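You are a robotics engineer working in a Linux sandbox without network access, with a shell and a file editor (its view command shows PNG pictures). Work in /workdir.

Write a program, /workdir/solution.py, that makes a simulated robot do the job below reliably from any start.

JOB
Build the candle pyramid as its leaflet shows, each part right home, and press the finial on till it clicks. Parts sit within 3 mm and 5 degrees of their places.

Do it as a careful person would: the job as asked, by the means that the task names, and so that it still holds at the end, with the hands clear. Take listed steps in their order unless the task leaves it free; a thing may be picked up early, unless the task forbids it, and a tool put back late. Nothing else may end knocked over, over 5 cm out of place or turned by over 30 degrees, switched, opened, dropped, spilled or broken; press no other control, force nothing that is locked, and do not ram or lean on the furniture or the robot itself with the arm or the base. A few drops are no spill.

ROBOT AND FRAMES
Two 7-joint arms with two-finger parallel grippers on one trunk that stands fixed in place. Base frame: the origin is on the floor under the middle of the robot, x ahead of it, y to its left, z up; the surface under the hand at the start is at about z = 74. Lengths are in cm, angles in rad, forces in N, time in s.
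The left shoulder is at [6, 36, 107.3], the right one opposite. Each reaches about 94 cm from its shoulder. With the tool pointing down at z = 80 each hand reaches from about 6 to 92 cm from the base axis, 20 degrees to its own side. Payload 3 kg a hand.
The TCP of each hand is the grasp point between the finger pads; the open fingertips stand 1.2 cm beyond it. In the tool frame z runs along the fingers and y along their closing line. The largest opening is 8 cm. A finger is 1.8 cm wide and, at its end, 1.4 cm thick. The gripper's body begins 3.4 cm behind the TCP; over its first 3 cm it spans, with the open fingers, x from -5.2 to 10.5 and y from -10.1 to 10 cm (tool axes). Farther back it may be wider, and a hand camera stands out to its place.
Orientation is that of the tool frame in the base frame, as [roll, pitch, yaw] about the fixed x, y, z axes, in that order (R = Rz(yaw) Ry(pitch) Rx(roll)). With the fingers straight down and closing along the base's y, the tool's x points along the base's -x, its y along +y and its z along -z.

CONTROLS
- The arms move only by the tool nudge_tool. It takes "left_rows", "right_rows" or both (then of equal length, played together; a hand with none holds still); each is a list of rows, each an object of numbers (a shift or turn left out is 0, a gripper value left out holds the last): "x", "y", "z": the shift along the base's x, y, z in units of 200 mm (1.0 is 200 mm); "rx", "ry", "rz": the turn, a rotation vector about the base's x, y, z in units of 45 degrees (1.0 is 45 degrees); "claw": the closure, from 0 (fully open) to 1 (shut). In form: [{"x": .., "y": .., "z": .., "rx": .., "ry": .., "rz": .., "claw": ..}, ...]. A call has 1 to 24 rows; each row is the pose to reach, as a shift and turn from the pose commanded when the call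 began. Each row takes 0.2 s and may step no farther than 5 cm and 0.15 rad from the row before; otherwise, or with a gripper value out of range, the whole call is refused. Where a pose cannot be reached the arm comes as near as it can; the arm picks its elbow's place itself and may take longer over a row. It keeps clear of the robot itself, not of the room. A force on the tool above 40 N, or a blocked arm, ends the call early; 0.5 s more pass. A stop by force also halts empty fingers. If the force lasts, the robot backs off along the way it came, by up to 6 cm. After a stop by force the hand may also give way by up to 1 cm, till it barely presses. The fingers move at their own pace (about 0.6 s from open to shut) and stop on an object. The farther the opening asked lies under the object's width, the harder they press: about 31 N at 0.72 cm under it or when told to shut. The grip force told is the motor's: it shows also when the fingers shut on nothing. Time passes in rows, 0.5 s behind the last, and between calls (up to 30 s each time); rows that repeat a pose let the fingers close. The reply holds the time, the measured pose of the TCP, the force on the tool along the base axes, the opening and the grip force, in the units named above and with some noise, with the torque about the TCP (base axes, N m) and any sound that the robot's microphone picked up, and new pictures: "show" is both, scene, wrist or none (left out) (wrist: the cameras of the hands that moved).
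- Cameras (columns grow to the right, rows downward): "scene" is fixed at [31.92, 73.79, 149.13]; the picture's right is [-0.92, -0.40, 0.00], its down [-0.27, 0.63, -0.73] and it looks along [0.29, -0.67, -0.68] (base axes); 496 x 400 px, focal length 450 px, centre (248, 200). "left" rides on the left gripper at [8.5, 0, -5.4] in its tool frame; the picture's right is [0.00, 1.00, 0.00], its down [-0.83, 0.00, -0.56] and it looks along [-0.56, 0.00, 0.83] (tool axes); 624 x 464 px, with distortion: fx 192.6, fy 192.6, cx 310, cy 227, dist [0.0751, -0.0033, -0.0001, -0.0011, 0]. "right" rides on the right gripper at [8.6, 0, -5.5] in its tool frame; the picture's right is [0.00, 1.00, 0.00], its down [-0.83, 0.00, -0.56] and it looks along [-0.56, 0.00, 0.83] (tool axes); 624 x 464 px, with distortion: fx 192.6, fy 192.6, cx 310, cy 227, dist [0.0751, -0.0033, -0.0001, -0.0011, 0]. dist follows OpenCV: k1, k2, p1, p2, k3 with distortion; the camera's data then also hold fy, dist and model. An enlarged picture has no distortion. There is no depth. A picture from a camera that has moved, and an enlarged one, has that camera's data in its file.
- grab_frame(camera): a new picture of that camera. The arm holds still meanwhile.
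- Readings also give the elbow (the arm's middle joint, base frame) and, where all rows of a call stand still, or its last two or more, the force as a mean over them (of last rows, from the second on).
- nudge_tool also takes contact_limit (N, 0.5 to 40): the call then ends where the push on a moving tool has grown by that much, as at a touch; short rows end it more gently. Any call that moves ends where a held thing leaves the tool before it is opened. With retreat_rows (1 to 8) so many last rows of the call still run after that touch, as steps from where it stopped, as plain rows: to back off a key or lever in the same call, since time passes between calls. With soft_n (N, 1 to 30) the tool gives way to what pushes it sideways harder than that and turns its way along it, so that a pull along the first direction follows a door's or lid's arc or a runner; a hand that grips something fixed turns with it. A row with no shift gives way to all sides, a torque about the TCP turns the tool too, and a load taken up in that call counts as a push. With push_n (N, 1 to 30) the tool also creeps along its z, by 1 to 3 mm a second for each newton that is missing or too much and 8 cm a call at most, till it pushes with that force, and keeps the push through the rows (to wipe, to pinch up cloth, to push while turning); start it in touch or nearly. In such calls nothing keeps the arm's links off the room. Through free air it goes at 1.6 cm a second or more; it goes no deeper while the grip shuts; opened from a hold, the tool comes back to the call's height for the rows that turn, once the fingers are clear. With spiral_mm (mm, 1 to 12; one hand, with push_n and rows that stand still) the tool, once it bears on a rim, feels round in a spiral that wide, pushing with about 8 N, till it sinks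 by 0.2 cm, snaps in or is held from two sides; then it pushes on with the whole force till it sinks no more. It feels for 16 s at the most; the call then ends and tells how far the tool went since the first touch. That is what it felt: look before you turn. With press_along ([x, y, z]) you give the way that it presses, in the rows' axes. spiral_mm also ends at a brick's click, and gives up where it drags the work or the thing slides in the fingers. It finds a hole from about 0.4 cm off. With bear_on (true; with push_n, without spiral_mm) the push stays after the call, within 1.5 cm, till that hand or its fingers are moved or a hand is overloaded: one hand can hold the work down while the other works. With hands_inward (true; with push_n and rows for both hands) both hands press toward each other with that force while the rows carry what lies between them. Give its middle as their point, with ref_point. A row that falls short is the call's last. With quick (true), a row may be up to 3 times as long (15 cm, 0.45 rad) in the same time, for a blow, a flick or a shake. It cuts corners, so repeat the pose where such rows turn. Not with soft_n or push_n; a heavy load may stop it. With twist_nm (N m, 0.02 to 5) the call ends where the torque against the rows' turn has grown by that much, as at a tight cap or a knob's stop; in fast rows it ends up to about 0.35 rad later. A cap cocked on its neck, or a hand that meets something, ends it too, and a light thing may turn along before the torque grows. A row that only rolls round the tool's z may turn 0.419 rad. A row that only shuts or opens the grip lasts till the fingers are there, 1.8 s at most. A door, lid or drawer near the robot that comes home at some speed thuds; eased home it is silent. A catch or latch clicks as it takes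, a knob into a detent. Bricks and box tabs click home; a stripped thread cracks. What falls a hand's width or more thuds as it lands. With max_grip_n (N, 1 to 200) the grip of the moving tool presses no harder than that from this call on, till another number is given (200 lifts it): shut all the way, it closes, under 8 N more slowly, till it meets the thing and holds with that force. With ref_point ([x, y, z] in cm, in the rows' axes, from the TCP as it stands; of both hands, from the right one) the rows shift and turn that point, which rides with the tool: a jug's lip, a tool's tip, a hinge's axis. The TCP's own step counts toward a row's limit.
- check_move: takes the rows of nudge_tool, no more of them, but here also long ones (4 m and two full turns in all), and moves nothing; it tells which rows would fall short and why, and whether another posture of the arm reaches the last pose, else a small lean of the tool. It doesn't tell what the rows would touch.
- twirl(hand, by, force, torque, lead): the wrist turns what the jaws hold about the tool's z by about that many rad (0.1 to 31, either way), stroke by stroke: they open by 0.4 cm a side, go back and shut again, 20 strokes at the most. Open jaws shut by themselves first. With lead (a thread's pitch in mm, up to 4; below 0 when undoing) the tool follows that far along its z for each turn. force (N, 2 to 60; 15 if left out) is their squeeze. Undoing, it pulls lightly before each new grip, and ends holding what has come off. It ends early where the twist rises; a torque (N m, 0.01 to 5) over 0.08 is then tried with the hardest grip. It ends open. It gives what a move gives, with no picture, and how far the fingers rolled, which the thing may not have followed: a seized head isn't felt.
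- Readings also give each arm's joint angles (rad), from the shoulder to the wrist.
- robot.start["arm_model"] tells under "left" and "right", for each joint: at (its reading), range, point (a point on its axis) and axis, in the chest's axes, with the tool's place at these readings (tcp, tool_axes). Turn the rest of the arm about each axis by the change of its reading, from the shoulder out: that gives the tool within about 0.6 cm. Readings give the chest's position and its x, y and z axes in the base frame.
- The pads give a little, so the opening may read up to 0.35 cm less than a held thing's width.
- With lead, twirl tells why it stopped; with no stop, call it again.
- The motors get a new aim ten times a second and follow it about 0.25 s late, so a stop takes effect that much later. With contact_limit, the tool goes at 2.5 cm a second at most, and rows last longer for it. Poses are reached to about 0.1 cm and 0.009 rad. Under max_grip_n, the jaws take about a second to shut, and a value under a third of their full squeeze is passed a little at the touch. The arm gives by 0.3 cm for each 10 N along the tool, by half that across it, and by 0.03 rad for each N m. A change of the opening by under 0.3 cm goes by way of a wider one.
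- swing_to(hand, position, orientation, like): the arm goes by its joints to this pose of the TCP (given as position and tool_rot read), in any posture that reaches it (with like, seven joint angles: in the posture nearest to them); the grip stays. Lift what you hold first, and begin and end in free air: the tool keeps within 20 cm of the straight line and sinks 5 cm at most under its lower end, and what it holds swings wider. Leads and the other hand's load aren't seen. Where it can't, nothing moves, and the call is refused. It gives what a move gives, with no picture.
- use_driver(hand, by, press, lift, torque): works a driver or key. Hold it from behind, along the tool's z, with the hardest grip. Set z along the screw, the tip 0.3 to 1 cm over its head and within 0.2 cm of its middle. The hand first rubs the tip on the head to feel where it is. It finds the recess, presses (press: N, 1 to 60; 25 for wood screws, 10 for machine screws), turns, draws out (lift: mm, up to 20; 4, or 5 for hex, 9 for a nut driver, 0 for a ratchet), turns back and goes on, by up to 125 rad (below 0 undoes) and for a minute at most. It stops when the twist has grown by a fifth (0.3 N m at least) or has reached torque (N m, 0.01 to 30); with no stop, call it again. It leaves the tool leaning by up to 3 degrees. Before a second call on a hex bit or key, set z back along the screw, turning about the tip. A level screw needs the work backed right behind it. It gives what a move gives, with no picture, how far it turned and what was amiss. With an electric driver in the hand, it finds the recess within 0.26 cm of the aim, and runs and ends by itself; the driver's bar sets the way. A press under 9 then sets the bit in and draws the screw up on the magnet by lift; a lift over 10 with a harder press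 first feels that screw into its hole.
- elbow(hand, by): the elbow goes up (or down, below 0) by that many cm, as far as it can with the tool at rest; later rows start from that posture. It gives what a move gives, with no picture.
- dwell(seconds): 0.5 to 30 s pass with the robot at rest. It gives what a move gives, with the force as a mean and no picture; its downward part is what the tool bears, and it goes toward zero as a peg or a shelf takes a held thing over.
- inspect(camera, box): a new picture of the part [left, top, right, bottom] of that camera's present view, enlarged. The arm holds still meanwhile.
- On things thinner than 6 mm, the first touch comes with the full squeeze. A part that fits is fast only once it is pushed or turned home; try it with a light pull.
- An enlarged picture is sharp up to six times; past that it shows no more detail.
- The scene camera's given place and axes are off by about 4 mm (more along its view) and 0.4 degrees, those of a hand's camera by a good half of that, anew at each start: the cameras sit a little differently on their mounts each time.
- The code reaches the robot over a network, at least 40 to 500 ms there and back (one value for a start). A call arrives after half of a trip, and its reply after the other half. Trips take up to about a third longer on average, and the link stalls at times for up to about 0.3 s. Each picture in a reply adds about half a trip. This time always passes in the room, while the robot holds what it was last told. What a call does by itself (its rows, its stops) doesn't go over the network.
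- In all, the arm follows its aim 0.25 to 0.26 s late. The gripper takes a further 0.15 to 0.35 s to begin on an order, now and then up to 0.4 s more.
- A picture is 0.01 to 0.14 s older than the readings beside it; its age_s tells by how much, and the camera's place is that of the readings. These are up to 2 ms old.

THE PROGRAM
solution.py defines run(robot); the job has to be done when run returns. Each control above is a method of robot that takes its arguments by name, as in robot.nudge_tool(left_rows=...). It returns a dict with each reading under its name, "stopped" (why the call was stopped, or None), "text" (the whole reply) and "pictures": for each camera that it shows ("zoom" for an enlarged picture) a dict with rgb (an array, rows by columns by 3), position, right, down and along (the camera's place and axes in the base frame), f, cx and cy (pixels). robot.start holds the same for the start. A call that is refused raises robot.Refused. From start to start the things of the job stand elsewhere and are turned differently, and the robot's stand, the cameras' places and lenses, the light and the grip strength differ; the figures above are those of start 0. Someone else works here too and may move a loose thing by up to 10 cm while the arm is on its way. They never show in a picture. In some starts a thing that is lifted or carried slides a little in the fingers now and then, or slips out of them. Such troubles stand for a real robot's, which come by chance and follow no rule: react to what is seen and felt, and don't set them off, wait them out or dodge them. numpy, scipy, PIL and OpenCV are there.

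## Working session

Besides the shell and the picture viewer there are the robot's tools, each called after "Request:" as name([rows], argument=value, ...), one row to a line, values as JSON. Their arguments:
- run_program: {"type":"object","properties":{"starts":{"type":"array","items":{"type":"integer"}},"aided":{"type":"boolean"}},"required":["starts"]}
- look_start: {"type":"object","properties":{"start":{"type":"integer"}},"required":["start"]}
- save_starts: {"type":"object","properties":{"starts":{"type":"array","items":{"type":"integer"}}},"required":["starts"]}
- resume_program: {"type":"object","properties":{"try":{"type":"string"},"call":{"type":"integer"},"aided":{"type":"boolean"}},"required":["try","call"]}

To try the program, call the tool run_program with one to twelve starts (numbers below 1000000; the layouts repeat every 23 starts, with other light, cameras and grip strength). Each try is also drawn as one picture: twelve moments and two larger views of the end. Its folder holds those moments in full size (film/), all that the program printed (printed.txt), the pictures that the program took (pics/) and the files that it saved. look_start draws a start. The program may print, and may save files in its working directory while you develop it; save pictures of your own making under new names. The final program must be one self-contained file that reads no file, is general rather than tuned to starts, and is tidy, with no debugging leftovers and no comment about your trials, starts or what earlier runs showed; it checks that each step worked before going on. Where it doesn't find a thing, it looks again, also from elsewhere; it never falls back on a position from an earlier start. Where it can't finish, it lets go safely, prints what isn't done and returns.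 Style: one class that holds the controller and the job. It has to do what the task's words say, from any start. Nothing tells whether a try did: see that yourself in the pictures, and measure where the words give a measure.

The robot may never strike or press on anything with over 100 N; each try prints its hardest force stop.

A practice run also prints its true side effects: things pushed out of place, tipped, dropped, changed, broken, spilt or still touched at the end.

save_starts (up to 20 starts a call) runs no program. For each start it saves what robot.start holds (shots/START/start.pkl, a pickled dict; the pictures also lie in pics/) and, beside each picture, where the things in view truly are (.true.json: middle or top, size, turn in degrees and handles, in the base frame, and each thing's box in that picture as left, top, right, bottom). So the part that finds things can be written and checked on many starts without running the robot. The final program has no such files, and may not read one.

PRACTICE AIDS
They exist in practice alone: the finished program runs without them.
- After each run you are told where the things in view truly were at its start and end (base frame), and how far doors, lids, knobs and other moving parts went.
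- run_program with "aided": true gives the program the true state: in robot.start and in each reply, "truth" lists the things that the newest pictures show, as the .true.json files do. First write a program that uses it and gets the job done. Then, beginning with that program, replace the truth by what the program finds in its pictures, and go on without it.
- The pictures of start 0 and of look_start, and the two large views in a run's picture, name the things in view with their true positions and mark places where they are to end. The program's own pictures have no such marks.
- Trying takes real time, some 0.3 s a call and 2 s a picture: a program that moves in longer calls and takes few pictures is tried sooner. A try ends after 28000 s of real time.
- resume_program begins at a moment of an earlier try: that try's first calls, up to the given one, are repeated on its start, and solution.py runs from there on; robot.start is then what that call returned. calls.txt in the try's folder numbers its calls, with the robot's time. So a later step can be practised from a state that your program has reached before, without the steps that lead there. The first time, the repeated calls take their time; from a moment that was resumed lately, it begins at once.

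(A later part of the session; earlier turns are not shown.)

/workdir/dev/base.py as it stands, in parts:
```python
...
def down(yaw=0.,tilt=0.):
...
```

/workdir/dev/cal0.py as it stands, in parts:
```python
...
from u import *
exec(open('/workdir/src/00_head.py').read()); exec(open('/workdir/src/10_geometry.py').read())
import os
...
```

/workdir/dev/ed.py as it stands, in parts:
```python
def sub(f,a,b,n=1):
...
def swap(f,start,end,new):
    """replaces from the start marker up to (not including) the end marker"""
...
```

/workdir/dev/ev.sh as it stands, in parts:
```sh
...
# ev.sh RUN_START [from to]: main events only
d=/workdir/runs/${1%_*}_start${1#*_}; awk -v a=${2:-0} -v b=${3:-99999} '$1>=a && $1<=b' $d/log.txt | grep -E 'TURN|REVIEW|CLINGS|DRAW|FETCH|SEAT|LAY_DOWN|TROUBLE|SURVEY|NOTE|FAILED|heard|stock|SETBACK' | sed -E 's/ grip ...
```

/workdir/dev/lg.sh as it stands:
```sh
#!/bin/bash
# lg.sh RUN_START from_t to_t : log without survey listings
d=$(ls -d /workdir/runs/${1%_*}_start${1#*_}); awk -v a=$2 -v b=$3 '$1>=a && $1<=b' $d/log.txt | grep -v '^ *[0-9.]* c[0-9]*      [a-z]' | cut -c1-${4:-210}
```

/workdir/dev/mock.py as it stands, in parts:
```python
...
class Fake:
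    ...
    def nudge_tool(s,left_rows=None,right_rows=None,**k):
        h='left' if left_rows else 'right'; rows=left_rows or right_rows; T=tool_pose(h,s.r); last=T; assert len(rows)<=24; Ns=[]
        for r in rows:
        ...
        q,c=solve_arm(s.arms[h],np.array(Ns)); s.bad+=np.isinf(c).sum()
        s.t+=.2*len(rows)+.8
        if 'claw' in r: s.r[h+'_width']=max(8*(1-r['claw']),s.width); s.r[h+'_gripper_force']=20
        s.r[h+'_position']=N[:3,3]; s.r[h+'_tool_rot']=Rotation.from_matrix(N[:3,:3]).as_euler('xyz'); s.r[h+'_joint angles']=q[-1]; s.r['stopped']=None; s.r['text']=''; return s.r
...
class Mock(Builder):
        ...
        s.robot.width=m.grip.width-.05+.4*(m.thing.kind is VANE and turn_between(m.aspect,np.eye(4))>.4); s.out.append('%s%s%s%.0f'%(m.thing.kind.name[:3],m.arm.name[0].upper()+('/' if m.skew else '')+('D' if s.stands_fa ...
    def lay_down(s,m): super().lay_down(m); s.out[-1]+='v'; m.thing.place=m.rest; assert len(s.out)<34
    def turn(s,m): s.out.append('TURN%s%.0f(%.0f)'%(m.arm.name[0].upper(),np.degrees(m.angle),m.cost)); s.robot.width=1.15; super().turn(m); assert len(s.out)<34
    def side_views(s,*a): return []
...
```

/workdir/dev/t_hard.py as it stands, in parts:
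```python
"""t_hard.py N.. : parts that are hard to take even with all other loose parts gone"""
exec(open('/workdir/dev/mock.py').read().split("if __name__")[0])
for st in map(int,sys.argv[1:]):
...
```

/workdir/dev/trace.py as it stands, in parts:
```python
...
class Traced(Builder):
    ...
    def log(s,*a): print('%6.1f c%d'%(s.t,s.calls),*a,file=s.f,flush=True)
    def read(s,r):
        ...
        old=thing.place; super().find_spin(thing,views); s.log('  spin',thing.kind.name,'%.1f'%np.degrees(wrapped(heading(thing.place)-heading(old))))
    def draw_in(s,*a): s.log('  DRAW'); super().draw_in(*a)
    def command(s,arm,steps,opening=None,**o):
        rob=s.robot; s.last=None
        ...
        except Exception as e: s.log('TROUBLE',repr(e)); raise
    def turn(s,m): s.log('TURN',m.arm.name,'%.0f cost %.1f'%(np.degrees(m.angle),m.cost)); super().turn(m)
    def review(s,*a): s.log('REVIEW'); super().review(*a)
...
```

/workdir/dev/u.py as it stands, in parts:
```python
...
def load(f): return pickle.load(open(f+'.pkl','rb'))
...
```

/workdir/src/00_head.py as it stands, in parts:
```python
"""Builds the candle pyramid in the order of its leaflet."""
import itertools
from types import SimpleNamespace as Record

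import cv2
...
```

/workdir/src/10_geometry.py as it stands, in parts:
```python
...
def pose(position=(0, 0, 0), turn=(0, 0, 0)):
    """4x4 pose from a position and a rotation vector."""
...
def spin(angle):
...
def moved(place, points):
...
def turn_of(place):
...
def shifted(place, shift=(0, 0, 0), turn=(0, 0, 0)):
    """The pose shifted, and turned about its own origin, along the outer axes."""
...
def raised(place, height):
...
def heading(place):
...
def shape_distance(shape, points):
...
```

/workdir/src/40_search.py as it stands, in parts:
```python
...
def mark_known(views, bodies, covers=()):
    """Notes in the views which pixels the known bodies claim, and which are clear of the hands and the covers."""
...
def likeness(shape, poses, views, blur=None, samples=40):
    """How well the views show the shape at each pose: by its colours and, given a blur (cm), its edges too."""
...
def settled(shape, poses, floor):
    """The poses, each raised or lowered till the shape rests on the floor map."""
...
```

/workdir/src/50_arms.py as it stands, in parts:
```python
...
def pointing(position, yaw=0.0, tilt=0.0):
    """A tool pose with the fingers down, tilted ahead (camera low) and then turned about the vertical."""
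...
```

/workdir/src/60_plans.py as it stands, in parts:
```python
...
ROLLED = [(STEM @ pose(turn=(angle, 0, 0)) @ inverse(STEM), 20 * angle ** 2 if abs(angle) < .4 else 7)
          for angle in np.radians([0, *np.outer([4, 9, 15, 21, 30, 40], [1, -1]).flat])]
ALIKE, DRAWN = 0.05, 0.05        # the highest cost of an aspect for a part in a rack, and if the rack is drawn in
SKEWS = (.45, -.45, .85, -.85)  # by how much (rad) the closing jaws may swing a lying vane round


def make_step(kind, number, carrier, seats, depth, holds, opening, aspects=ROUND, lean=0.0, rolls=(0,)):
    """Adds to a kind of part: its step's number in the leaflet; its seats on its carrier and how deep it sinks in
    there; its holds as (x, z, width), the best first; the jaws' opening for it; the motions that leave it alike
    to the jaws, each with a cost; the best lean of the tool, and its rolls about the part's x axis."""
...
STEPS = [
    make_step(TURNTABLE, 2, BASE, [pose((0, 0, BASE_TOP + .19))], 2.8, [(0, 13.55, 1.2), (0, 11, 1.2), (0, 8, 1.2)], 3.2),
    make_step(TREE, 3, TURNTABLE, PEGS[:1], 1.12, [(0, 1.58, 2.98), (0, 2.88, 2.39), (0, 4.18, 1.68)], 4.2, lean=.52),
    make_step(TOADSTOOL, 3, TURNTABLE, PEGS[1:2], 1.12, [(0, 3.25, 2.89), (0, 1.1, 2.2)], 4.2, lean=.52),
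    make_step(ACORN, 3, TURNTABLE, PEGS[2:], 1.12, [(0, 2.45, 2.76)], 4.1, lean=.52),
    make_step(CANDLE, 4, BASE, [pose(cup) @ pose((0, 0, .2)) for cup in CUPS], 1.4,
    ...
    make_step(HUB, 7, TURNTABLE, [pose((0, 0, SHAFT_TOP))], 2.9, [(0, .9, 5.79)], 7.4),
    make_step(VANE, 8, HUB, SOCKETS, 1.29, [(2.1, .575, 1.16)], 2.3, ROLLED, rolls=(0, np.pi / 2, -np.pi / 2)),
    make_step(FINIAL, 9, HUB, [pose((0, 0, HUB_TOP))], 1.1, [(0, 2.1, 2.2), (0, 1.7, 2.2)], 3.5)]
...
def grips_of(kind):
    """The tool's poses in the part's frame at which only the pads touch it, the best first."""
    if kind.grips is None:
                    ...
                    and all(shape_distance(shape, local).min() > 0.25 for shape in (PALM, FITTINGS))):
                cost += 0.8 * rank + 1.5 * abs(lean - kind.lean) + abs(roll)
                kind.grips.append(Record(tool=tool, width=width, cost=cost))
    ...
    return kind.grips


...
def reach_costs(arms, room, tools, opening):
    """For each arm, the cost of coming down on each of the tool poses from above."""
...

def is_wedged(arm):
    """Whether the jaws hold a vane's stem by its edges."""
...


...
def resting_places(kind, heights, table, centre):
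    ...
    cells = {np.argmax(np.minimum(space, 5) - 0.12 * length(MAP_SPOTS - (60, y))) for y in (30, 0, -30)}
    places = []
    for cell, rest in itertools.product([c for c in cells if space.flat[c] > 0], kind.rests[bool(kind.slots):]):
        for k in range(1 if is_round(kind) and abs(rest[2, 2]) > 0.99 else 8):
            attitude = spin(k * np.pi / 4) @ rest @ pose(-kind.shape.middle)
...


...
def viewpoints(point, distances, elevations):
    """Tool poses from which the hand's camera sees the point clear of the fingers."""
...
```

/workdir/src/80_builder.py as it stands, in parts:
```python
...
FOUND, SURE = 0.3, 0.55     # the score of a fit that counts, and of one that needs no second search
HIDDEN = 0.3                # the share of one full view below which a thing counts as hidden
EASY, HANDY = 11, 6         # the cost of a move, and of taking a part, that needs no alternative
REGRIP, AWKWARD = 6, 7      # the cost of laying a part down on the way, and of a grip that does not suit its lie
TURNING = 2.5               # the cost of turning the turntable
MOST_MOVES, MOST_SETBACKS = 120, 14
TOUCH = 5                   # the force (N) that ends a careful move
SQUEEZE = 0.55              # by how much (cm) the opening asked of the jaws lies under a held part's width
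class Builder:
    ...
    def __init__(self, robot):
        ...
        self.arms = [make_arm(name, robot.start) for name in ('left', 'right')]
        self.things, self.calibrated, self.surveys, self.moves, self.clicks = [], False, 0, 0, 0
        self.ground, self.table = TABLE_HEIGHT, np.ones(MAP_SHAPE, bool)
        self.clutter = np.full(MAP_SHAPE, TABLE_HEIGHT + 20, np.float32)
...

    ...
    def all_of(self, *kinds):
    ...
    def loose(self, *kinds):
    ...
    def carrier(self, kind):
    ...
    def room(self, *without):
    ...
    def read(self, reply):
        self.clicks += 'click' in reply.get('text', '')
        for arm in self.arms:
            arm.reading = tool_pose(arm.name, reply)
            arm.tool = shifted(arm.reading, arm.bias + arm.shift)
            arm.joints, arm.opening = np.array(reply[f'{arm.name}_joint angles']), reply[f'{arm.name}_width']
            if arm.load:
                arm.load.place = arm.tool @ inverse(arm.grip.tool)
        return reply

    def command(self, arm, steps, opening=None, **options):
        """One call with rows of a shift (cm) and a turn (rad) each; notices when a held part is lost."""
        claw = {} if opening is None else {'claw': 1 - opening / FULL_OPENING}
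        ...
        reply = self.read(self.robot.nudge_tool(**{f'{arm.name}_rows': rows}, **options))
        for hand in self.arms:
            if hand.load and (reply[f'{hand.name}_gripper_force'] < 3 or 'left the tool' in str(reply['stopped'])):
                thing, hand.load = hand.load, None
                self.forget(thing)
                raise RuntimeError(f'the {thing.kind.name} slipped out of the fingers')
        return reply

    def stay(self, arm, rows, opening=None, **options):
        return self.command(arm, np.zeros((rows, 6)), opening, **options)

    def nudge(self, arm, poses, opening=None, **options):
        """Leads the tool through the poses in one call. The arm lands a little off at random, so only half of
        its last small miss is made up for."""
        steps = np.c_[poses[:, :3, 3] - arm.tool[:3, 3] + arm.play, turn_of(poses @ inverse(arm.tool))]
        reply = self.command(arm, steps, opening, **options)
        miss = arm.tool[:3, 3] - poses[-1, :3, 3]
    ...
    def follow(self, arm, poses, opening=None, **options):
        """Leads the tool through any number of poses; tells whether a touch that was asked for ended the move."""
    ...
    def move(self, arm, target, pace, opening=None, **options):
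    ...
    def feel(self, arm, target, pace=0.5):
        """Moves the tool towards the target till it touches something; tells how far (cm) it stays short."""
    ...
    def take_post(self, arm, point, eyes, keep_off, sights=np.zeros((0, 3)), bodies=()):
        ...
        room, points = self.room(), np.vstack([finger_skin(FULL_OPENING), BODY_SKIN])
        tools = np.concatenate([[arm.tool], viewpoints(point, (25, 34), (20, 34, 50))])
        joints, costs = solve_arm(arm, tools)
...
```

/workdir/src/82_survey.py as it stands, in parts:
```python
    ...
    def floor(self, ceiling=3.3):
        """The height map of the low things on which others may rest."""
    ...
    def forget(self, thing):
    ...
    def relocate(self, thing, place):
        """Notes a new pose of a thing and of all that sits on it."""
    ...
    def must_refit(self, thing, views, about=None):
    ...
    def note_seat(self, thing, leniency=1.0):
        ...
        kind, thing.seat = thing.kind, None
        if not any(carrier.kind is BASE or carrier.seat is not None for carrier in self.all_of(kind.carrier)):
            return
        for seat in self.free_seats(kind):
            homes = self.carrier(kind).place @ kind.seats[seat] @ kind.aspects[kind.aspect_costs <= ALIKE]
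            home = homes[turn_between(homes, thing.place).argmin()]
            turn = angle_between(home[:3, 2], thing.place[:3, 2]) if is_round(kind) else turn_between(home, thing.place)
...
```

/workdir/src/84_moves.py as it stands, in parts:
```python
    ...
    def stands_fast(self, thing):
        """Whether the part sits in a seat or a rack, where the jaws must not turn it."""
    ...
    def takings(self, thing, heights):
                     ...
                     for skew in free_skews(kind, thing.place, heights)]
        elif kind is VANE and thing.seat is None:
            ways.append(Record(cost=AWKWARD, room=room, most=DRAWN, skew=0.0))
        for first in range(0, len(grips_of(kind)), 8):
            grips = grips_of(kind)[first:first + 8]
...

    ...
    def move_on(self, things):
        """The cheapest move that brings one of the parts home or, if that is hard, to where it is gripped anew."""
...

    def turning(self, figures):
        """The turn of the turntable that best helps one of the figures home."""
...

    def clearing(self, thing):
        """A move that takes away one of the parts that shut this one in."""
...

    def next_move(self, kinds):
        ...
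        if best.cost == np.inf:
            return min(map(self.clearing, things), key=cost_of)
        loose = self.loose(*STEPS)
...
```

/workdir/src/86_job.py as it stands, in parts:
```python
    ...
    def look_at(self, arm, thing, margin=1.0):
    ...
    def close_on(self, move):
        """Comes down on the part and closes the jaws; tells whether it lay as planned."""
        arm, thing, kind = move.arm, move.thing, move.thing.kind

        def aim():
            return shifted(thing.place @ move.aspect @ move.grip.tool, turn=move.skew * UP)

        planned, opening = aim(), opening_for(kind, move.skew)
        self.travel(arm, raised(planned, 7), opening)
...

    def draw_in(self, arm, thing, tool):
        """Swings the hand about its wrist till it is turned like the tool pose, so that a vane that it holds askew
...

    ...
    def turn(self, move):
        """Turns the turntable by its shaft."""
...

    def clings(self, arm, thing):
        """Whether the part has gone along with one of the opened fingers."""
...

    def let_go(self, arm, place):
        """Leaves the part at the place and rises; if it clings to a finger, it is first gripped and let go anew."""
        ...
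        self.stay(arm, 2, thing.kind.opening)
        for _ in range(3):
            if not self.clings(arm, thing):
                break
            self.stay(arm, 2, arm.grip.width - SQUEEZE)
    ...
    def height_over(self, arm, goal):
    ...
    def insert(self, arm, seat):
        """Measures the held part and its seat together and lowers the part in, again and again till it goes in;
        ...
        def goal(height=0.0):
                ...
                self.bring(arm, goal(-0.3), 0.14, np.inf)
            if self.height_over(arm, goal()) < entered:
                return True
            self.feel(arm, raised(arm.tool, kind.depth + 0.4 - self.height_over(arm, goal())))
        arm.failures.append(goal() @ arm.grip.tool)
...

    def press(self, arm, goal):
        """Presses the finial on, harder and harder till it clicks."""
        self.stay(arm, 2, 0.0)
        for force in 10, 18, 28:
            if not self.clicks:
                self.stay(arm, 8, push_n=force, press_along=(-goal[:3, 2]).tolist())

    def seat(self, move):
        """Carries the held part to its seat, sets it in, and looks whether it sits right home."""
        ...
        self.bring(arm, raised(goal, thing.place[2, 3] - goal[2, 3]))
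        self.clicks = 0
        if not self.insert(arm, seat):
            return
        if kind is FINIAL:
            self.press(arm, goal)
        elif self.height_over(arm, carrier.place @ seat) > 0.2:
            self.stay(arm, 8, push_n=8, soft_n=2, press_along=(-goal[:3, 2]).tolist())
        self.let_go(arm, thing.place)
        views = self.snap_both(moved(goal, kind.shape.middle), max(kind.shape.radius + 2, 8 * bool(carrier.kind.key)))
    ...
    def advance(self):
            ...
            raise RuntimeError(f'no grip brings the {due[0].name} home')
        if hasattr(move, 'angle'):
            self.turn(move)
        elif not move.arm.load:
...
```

View /tmp/a.png

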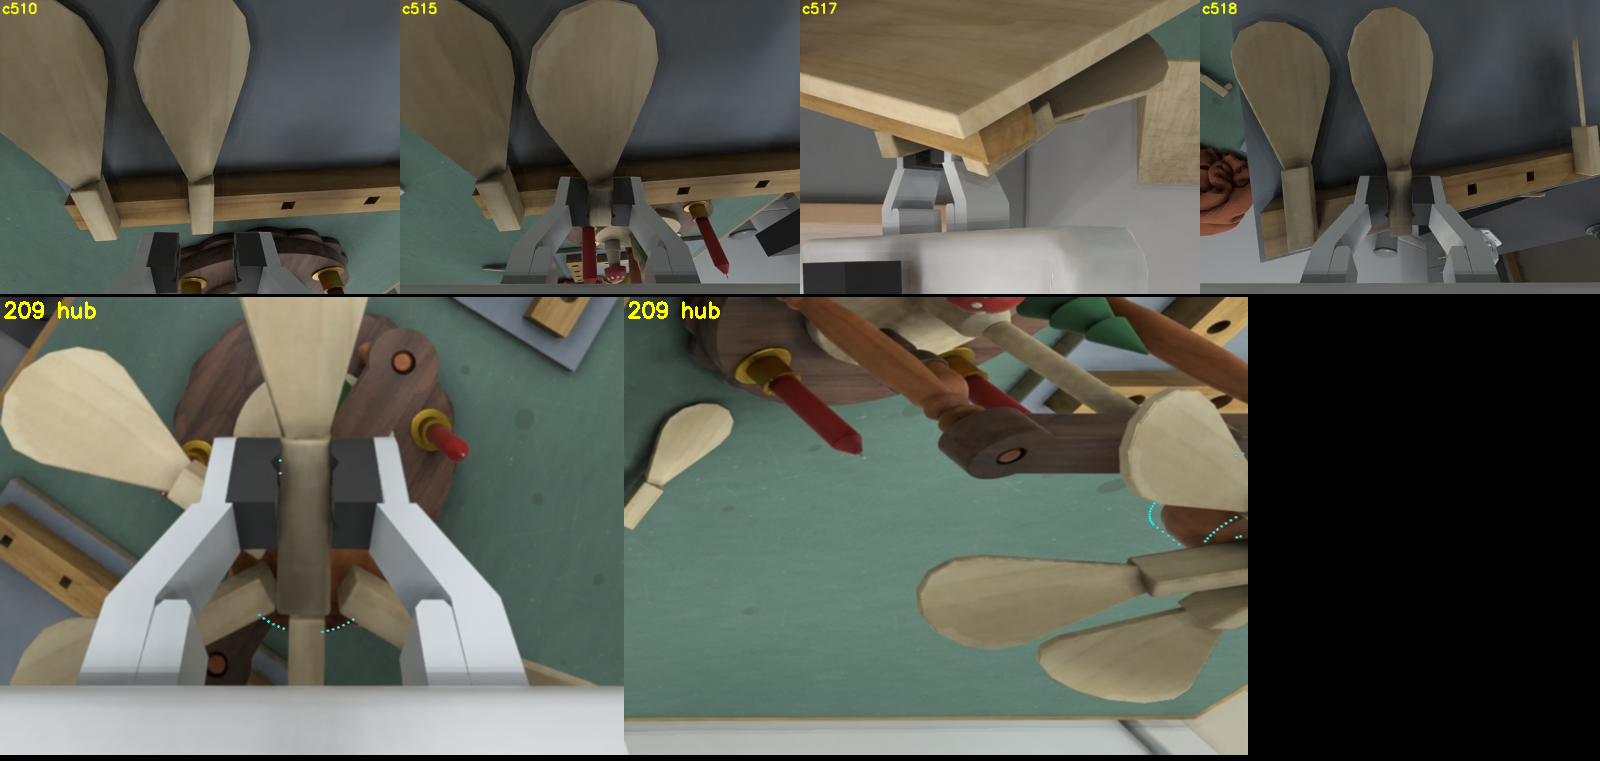

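```bash
cd /workdir; dev/lg.sh 021_56 1059 1173 190 | grep -E 'post|travel|fit#|SEAT|FETCH|push' | cut -c1-185; grep -h ' post ' runs/021*/log.txt | awk '{print $5}' | sort | uniq -c
```

```text
1059.9 c519   fit#190 vane held OK ['0.75/0.79'] [0.79] sh 1.2 d [0.04 0.05 0.19] [ 2.3  0.3 -0.1] (70.53 -32.28 78.71 | -18.6 8.6 -148.3)
1059.9 c519 SEAT vane right cost 1.2 seat 4  grip (1.98 0.02 1.39 | -177.9 -7.0 -0.2) skew 0.00 asp | 0.0 0.0 0.0) goal (66.94 8.28 92.39 | 1.4 1.0 -59.4) cpu 277
1065.9 c520    travel right (68.00 6.49 98.64 | -176.6 -6.3 -59.8) [ 0.6  0.7  0.1  1.3 -0.2  1.1 -1.4] planned [ 0.6  0.7  0.   1.3 -0.1  1.1 -1.4]
1067.4 c521    travel left (80.21 28.41 109.04 | 180.0 50.4 96.2) [-0.1  0.6 -0.   1.2  0.9  1.4 -1.8] planned [-0.2  0.6  0.1  1.3  0.8  1.3 -1.8]
1067.4 c521    post left True [12. 30. 12.] [-0.1  0.6 -0.   1.2  0.9  1.4 -1.8]
1067.4 c523   fit#191 vane held OK ['0.63/0.66'] [0.64 0.68] sh 1.7 d [ 0.18 -0.13  0.1 ] [ 0.  -0.2 -0.1] (67.11 8.19 97.47 | 1.5 0.8 -59.5)
1067.4 c525   fit#192 hub seated OK ['0.51/0.60'] [0.61 0.55] sh 0.8 d [0.02 0.07 0.01] [ 0.1 -0.5 -0.1] (65.96 10.12 90.63 | -0.2 -2.0 60.5)
1072.1 c529   fit#193 hub seated OK ['0.58/0.67'] [0.71 0.49] sh 0.7 d [0.06 0.12 0.05] [ 0.2 -0.1  0.1] (66.02 10.24 90.69 | -0.2 -2.2 60.6)
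1072.1 c529   fit#194 vane held OK ['0.62/0.66'] [0.63 0.71] sh 1.2 d [-0.01  0.03  0.01] [ 0.2 -0.4  0.2] (66.87 8.33 94.33 | 1.9 0.8 -59.4)
1077.9 c535   fit#195 hub seated OK ['0.60/0.68'] [0.71 0.52] sh 0.7 d [0.   0.01 0.01] [-0.   0.1 -0. ] (66.03 10.25 90.70 | -0.1 -2.1 60.6)
1077.9 c535   fit#196 vane held OK ['0.62/0.67'] [0.63 0.73] sh 1.2 d [-0.02 -0.   -0.02] [ 0.2 -0.2  0.3] (66.91 8.39 94.34 | 2.2 0.9 -59.1)
1083.8 c541   fit#197 hub seated OK ['0.56/0.66'] [0.71 0.4 ] sh 0.7 d [ 0.   -0.01 -0.  ] [ 0.   0.1 -0.2] (66.03 10.24 90.70 | 0.0 -2.1 60.4)
1083.8 c541   fit#198 vane held OK ['0.63/0.66'] [0.63 0.73] sh 1.2 d [0.04 0.01 0.04] [ 0.1 -0.1  0. ] (66.92 8.41 94.36 | 2.3 0.9 -59.0)
1089.7 c547   fit#199 hub seated OK ['0.57/0.67'] [0.7  0.52] sh 0.8 d [-0.    0.01  0.  ] [-0.  -0.1  0.2] (66.03 10.25 90.70 | -0.1 -2.1 60.6)
1089.7 c547   fit#200 vane held OK ['0.64/0.68'] [0.64 0.74] sh 1.2 d [-0.01  0.   -0.  ] [ 0.1  0.  -0.2] (66.90 8.42 94.32 | 2.3 1.0 -59.2)
1095.8 c553   fit#201 hub seated OK ['0.61/0.69'] [0.72 0.53] sh 0.7 d [-0.  0.  0.] [-0.   0.   0.3] (66.03 10.25 90.70 | -0.0 -2.1 60.8)
1095.8 c553   fit#202 vane held OK ['0.63/0.67'] [0.64 0.71] sh 1.2 d [-0.   -0.01  0.  ] [ 0.3 -0.3  0.2] (66.93 8.36 94.32 | 2.9 1.3 -59.1)
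1117.0 c556    cmd r 4 {'push_n': 8, 'spiral_mm': 2, 'press_along': [0.018192495359378426, 0.031641634203957124, -0.9993336980696208]} (67.80 6.83 94.83 | -176.4 -5.9 -60.6) F [0.8, -1.
1124.2 c562   fit#203 hub seated OK ['0.50/0.66'] [0.62 0.71] sh 1.2 d [-0.08 -0.16 -0.07] [-0.2  1.   0.8] (65.95 10.10 90.63 | 0.8 -1.4 61.6)
1124.2 c562   fit#204 vane loose OK ['0.54/0.56', '0.68/0.69'] [0.57 0.55] sh 1.7 d [-0.01 -0.04  0.04] [ 3.4  2.  -0.3] (66.98 8.31 92.43 | 0.9 5.4 -58.7)
1124.2 c562 FETCH vane left cost 25.2 seat 1  grip (1.92 0.00 1.45 | 180.0 -38.0 -0.0) skew 0.45 asp | 30.0 0.0 0.0) goal (64.90 11.75 92.48 | -0.8 -1.4 121.6) cpu 296
1144.4 c563    travel right (45.86 -42.02 106.11 | 179.7 -0.1 179.8) [ 0.1 -0.4 -0.3  2.5 -0.1  1.  -0. ] planned [-0.1 -0.4 -0.1  2.5 -0.   1.  -0.1]
1152.8 c566    travel left (84.69 17.25 84.33 | 172.3 -30.3 -73.8) [ 0.2  1.2 -0.1  0.8  0.7  1.1  1.6] planned [0.1 1.2 0.2 0.9 0.4 1.1 1.7]
1152.8 c566    travel left (84.69 17.25 84.33 | 172.3 -30.3 -73.8) [ 0.2  1.2 -0.1  0.8  0.7  1.1  1.6] planned [0.1 1.2 0.2 0.9 0.4 1.1 1.7]
1152.8 c567   fit#205 vane loose OK ['0.81/0.82'] [0.82] sh 1.6 d [-0.09  0.08 -0.05] [-0.  -0.2  0.2] (84.73 19.43 75.32 | -36.8 7.6 -104.2)
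1156.8 c570   fit#206 vane loose OK ['0.81/0.83'] [0.83] sh 1.5 d [-0.03  0.   -0.03] [-0.   0.1  0.1] (84.70 19.43 75.29 | -36.9 7.5 -104.1)
1164.4 c575   fit#207 vane held OK ['0.67/0.72'] [0.72] sh 1.3 d [-0.12  0.41  0.3 ] [-0.8  1.4 -0.2] (83.91 19.63 78.47 | -8.9 6.8 -78.5)
1164.4 c575 SEAT vane left cost 1.2 seat 1  grip (2.27 0.04 1.62 | -178.1 -37.6 -0.7) skew 0.00 asp | 0.0 0.0 0.0) goal (64.90 11.75 92.48 | -0.8 -1.4 121.6) cpu 297
1172.7 c577    travel left (63.67 13.61 99.19 | -178.5 -38.7 121.3) [ 0.5  0.7  0.   1.2 -0.3  1.8 -0.5] planned [ 0.5  0.7  0.   1.2 -0.3  1.8 -0.5]
1172.7 c577    post right False [-28. -54.  17.] [ 0.1 -0.4 -0.3  2.5 -0.1  1.  -0. ]
1172.7 c579   fit#208 vane held OK ['0.76/0.78'] [0.78 0.  ] sh 1.3 d [ 0.04  0.02 -0.08] [-0.2  1.4  0.1] (64.92 11.74 97.44 | 0.9 -1.7 121.9)
1172.7 c581   fit#209 hub seated FAILED ['0.11/0.27'] [0.65 0.05] sh 0.4 d [0. 0. 0.] [-0.  0. -0.] (65.95 10.10 90.63 | 0.8 -1.4 61.6)
      1 False
    275 True
```

```bash
cd /workdir; cp -r src /tmp/src_021; mkdir -p old; cp -r src old/src_021; python - <<'EOF'
exec(open('/workdir/dev/ed.py').read())
sub('00_head.py',"import itertools\n","import itertools\nimport re\n")
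# --- plans
sub('60_plans.py',"ALIKE, DRAWN = 0.05, 0.05         # the highest cost of an aspect for a part in a rack, and if the rack is drawn in\n" if "ALIKE, DRAWN = 0.05, 0.05         #" in open('/workdir/src/60_plans.py').read() else [l for l in open('/workdir/src/60_plans.py') if l.startswith('ALIKE, DRAWN')][0],
"ALIKE = 0.05                    # the highest cost of an aspect for a part in a rack or a seat\n")
sub('60_plans.py',"SKEWS = (.45, -.45, .85, -.85)  # by how much (rad) the closing jaws may swing a lying vane round\n",
"""SKEWS = (.45, -.45, .85, -.85)  # by how much (rad) the closing jaws may swing a lying vane round
ON_TIP = pose(turn=(0, 1.25, 0))    # stood on its tip like this and let go, a vane falls face up
RACK_GRIP = Record(tool=pointing((0, 10, 2.6)), width=2.4, cost=0)
VANE_TRAY.opening, VANE_TRAY.aspects = 4.0, np.array([
    pose((x, 10, 0), (0, 0, yaw)) @ pose((0, -10, 0)) for x in np.linspace(-13, 13, 11) for yaw in (0, np.pi)])
""")
sub('60_plans.py',"    make_step(VANE, 8, HUB, SOCKETS, 1.29, [(2.1, .575, 1.16)], 2.3, ROLLED, rolls=(0, np.pi / 2, -np.pi / 2)),",
"    make_step(VANE, 8, HUB, SOCKETS, 1.29, [(2.1, .575, 1.16)], 2.3, ROLLED, rolls=np.arange(4) * np.pi / 2),")
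sub('60_plans.py',"1.5 * abs(lean - kind.lean) + abs(roll)","1.5 * abs(lean - kind.lean) + 1.6 * bool(roll)")
sub('60_plans.py',"""    places = []
    for cell, rest in itertools.product([c for c in cells if space.flat[c] > 0], kind.rests[bool(kind.slots):]):
""","""    places, rests = [], kind.rests[bool(kind.slots):] + [ON_TIP] * (kind is VANE)
    for cell, rest in itertools.product([c for c in cells if space.flat[c] > 0], rests):
""")
# --- builder
sub('80_builder.py',"HIDDEN = 0.3   ","HIDDEN = 0.5   ")
sub('80_builder.py',"""TURNING = 2.5               # the cost of turning the turntable
""","""TURNING = 2.5               # the cost of turning the turntable
DRAW = 3.8                  # how far (cm) the vanes' tray may be drawn nearer
""")
sub('80_builder.py',"""        self.things, self.calibrated, self.surveys, self.moves, self.clicks = [], False, 0, 0, 0
""","""        self.things, self.surveys, self.moves = [], 0, 0
        self.calibrated = self.drawn = self.clicked = False
""")
sub('80_builder.py',"""        self.clicks += 'click' in reply.get('text', '')
""","""        for sound in re.findall('snap|click|pop', reply.get('text', '').partition('heard:')[2]):
            self.clicked = sound != 'pop'
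""")
sub('80_builder.py',"""reply[f'{arm.name}_width']
""","""reply[f'{arm.name}_width']
            arm.slack = reply[f'{arm.name}_gripper_force'] < 3 or arm.opening < 0.3
""")
swap('80_builder.py',"        for hand in self.arms:\n            if hand.load and (reply","    def stay(",
"""        for hand in self.arms:
            if hand.load and (hand.slack or 'left the tool' in str(reply['stopped'])):
                self.secure(hand)
        return reply

    def secure(self, arm):
        \"\"\"Shuts the jaws further on a part that has come loose in them, if it is still there.\"\"\"
        thing, arm.load = arm.load, None
        self.stay(arm, 2, max(arm.opening - SQUEEZE, 0))
        if arm.slack:
            self.forget(thing)
            raise RuntimeError(f'the {thing.kind.name} slipped out of the fingers')
        arm.load = thing

""")
sub('80_builder.py',"viewpoints(point, (25, 34), (20, 34, 50))","viewpoints(point, (25, 34, 44), (20, 34, 50))")
sub('80_builder.py','''"""One call with rows of a shift (cm) and a turn (rad) each; notices when a held part is lost."""''','''"""One call with rows of a shift (cm) and a turn (rad) each; notices when a held part comes loose."""''')
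# --- survey
sub('82_survey.py',"""        if not any(carrier.kind is BASE or carrier.seat is not None for carrier in self.all_of(kind.carrier)):
            return
""","""        if not any(carrier.kind is BASE or carrier.seat is not None for carrier in self.all_of(kind.carrier)):
            return
        if kind is FINIAL and not self.clicked:
            return
""")
# --- moves
sub('84_moves.py',"""        elif kind is VANE and thing.seat is None:
            ways.append(Record(cost=AWKWARD, room=room, most=DRAWN, skew=0.0))
""","")
sub('84_moves.py',"""        for _ in range(3):
            values = REGRIP + (regrips + onward[:, None]).min((0, 2))
""","""        on_tip = np.array([kind is VANE and place[2, 0] < -0.7 for place in places])
        for _ in range(3):
            values = REGRIP + (regrips + onward[:, None]).min((0, 2))
            values[on_tip] = values[~on_tip].min() + 2 * AWKWARD
""")
swap('84_moves.py',"    def turning(self, figures):","    def clearing(",
'''    def shoving(self, thing, grip, places, onward):
        """The cheapest arm and aspect to lead a thing through the places with that grip."""
        tools = places[::5, None] @ thing.kind.aspects @ grip.tool
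        costs = onward + reach_costs(self.arms, self.room(thing), tools, thing.kind.opening).max(1)
        a, k = np.unravel_index(costs.argmin(), costs.shape)
        return Record(cost=costs[a, k], thing=thing, arm=self.arms[a], grip=grip, aspect=thing.kind.aspects[k],
                      skew=0.0, places=places)

    def turning(self, figures):
        """The turn of the turntable by its shaft that best helps one of the figures home."""
        thing, best = self.all_of(TURNTABLE)[0], Record(cost=np.inf)
        for angle in np.radians([45, -45, 90, -90, 135, -135]):
            places = np.array([thing.place @ spin(share * angle) for share in np.linspace(0, 1, 26)])
            self.relocate(thing, places[-1])
            onward = self.move_on(figures).cost + TURNING + 0.2 * abs(angle)
            self.relocate(thing, places[0])
            best = min(best, self.shoving(thing, grips_of(TURNTABLE)[0], places, onward), key=cost_of)
        return best

    def drawing(self, things):
        """The move that draws the vanes' tray nearer by its rack, if one of the parts is on it; it is made once."""
        for tray in self.all_of(VANE_TRAY):
            if not self.drawn and any(lies_on(thing, tray) for thing in things):
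                way = -DRAW * np.sign(tray.place[0, 0]) * tray.place[:3, 0]
                places = np.array([shifted(tray.place, share * way) for share in np.linspace(0, 1, 16)])
                return self.shoving(tray, RACK_GRIP, places, AWKWARD)
        return Record(cost=np.inf)

''')
sub('84_moves.py',"return min(map(self.clearing, things), key=cost_of)","return min(self.drawing(things), *map(self.clearing, things), key=cost_of)")
sub('60_plans.py',"def is_wedged(arm):",'''def lies_on(thing, tray):
    return shape_distance(tray.kind.shape, moved(inverse(tray.place) @ thing.place, thing.kind.shape.hull)).min() < 0.2


def is_wedged(arm):''')
# --- job
sub('86_job.py',"""        def aim():
            return shifted(thing.place @ move.aspect @ move.grip.tool, turn=move.skew * UP)
""","""        def aim():
            tool = shifted(thing.place @ move.aspect @ move.grip.tool, turn=move.skew * UP)
            return shifted(tool, turn=fast * np.cross(tool[:3, 1], tool[:3, 1] * (1, 1, 0)))
""")
sub('86_job.py','''        """Comes down on the part and closes the jaws; tells whether it lay as planned."""
        arm, thing, kind = move.arm, move.thing, move.thing.kind
''','''        """Comes down on the part and closes the jaws, level if it stands fast; tells whether it lay as planned."""
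        arm, thing, kind, fast = move.arm, move.thing, move.thing.kind, self.stands_fast(move.thing)
''')
swap('86_job.py',"    def draw_in(","    def clings(",
'''    def lifts_rack(self, thing, view, height):
        """Whether the view shows the part's rack raised by that height."""
        mark_known([view], [], [(thing.kind.shape, thing.place)])
        scores = [likeness(tray.kind.key, np.array([tray.place, raised(tray.place, height)]), [view], 0.4, 400)
                  for tray in self.all_of(thing.kind.tray)]
        return any(lifted > resting + 0.25 for resting, lifted in scores)

    def fetch(self, move):
        """Picks the part up, unless it proves to lie elsewhere than planned, and measures how it is held; one
        that binds in its rack is put back."""
        arm, thing, kind = move.arm, move.thing, move.thing.kind
        if not self.close_on(move):
            return
        start, fast = arm.tool, self.stands_fast(thing)
        miss = moved(inverse(thing.place @ move.aspect @ move.grip.tool), start[:3, 3]) * (1, 0, 1)
        hold = (move.aspect @ move.grip.tool if kind.key else move.grip.tool) @ pose(miss)
        arm.load, arm.grip = thing, Record(tool=hold, width=move.grip.width, cost=0)
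        thing.seat, thing.aside = None, move.aside
        self.move(arm, raised(start, 3.5), 0.7)
        view = self.look_at(arm, thing)
        if fast and self.lifts_rack(thing, view, 3.5):
            arm.failures.append(start)
            self.feel(arm, start)
            self.let_go(arm, thing.place)
            raise RuntimeError(f'the {kind.name} binds in its rack')
        self.must_refit(thing, [view])

    def shove(self, move):
        """Leads the turntable or a tray through the move's places without lifting it."""
        arm, thing = move.arm, move.thing
        if self.close_on(move):
            motions = move.places @ inverse(move.places[0])
            self.drawn |= thing.kind is VANE_TRAY
            self.follow(arm, motions @ arm.tool)
            for other in [part for part in self.loose(*STEPS) if lies_on(part, thing)] + [thing]:
                self.relocate(other, motions[-1] @ other.place)
            self.stay(arm, 2, thing.kind.opening)
            self.feel(arm, raised(arm.tool, 6))
            self.must_refit(thing, [self.look_at(arm, thing)])

''')
sub('86_job.py',"""            if self.height_over(arm, goal()) < entered:
                return True
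""","""            if self.height_over(arm, goal()) < entered or kind is FINIAL and self.clicked:
                return True
""")
swap('86_job.py',"    def press(self","    def seat(self",
'''    def press(self, arm, goal):
        """Presses the part home, harder and harder: the finial till it clicks, another till it is down."""
        finial = arm.load.kind is FINIAL
        for force in (8, 14, 22) if finial else (8,):
            if not (self.clicked if finial else self.height_over(arm, goal) < 0.2):
                self.move(arm, shifted(arm.tool, -(0.4 + force / 15) * goal[:3, 2]), 0.14, contact_limit=force)

''')
sub('86_job.py',"""        self.clicks = 0
        if not self.insert(arm, seat):
            return
        if kind is FINIAL:
            self.press(arm, goal)
        elif self.height_over(arm, carrier.place @ seat) > 0.2:
            self.stay(arm, 8, push_n=8, soft_n=2, press_along=(-goal[:3, 2]).tolist())
""","""        self.clicked &= kind is not FINIAL
        if not self.insert(arm, seat):
            return
        self.press(arm, carrier.place @ seat)
""")
sub('86_job.py',"""        if hasattr(move, 'angle'):
            self.turn(move)""","""        if hasattr(move, 'places'):
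            self.shove(move)""")
# --- dev
sub('/workdir/dev/trace.py',"    def draw_in(s,*a): s.log('  DRAW'); super().draw_in(*a)\n","    def secure(s,a): s.log('  SECURE',a.load.kind.name,a.opening); super().secure(a); s.log('  SECURE held',a.opening)\n")
sub('/workdir/dev/trace.py',"    def turn(s,m): s.log('TURN',m.arm.name,'%.0f cost %.1f'%(np.degrees(m.angle),m.cost)); super().turn(m)","    def shove(s,m): s.log('TURN',m.thing.kind.name,m.arm.name,'%.0f cost %.1f'%(np.degrees(turn_of(m.places[-1]@inverse(m.places[0]))[2]),m.cost)); super().shove(m)")
sub('/workdir/dev/mock.py',"    def turn(s,m): s.out.append('TURN%s%.0f(%.0f)'%(m.arm.name[0].upper(),np.degrees(m.angle),m.cost)); s.robot.width=1.15; super().turn(m); assert len(s.out)<34",
"    def lifts_rack(s,*a): return False\n    def press(s,arm,goal): s.clicked=arm.load.kind is FINIAL\n    def shove(s,m): s.out.append('%s%s%.0f(%.0f)'%(m.thing.kind.name[:4].upper(),m.arm.name[0].upper(),np.degrees(turn_of(m.places[-1]@inverse(m.places[0]))[2]),m.cost)); s.robot.width=m.grip.width-.05; super().shove(m); assert len(s.out)<34")
sub('/workdir/dev/mock.py',"m.thing.place=m.rest; assert len(s.out)<34","m.thing.place=m.rest; assert len(s.out)<34; s.fall(m.thing)\n    def fall(s,t):\n        if t.kind is VANE and t.place[2,0]<-.7:\n            s.out[-1]+='TIP'; tip=moved(t.place,np.array([10.47,0,.57])); p=spin(heading(t.place))@VANE.rests[1]; p[:3,3]=tip-p[:3,:3]@[10.47,0,.57]; t.place=settled(VANE.shape,p[None],s.floor())[0]")
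sub('/workdir/dev/mock.py',"s.r[h+'_gripper_force']=20","s.r[h+'_gripper_force']=20")
sub('/workdir/dev/ev.sh',"CLINGS|DRAW","CLINGS|SECURE")
EOF
grep -n 'WRIST' src/*.py | cut -c1-80; export OMP_NUM_THREADS=1; (timeout 560 python dev/mock.py 3 5 6 > /tmp/m1.txt 2>&1 & timeout 560 python dev/mock.py 7 10 18 > /tmp/m2.txt 2>&1; wait); cat /tmp/m1.txt /tmp/m2.txt
```

```text
src/50_arms.py:15:FULL_OPENING, WRIST = 8.0, 20.7    # the widest opening, and h
The pyramid is built.
3 cpu 170 sim 868 bad 0 turL0 acoR2p firL7p toaL~14v toaL3 canL0p canL0 canL0 canL0 pilL0p pilL0 briR2p hubR0 vanR9v vanL2 vanR2p vanL3p vanR3p vanR4 vanL~28pvTIP vanL6 finR0ppp
The pyramid is built.
5 cpu 126 sim 901 bad 0 turL1 firR2p TURNR-45(4)p toaR2 acoL12 canL1 canL0 canL1 canL~39v canR~20pv canR11 pilL0 pilR0p briR2p hubR1 vanR5 vanR2 vanL6p vanR9v vanR4p vanR7 VANEL-0(7)p vanR~19pv vanR7 finR1pp
Setback: no grip brings the toadstool home
6 cpu 124 sim 223 bad 0 turL0 acoL4p TURNL-45(12) firL9? pilL*14v pilL*17v
7 cpu 436 sim 1126 bad 31 turL0 acoR2p toaR5p TURNL-135(8)p firL5 canL5 canL1p canL2 canL~27v canR12p pilL0 finR*13v pilL1 briR2p hubR1 vanR2 vanR3 vanR6 vanL3p vanR~21v vanR8p VANEL0(7)p vanR~26pvTIP vanR~28vTIP vanR~28vTIP vanR~28vTIP vanR~28vTIP vanR~28vTIP vanR~28vTIP vanR~28vTIP vanR~28vTIP vanR~28vTIP vanR~28vTIP vanR~28v
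```

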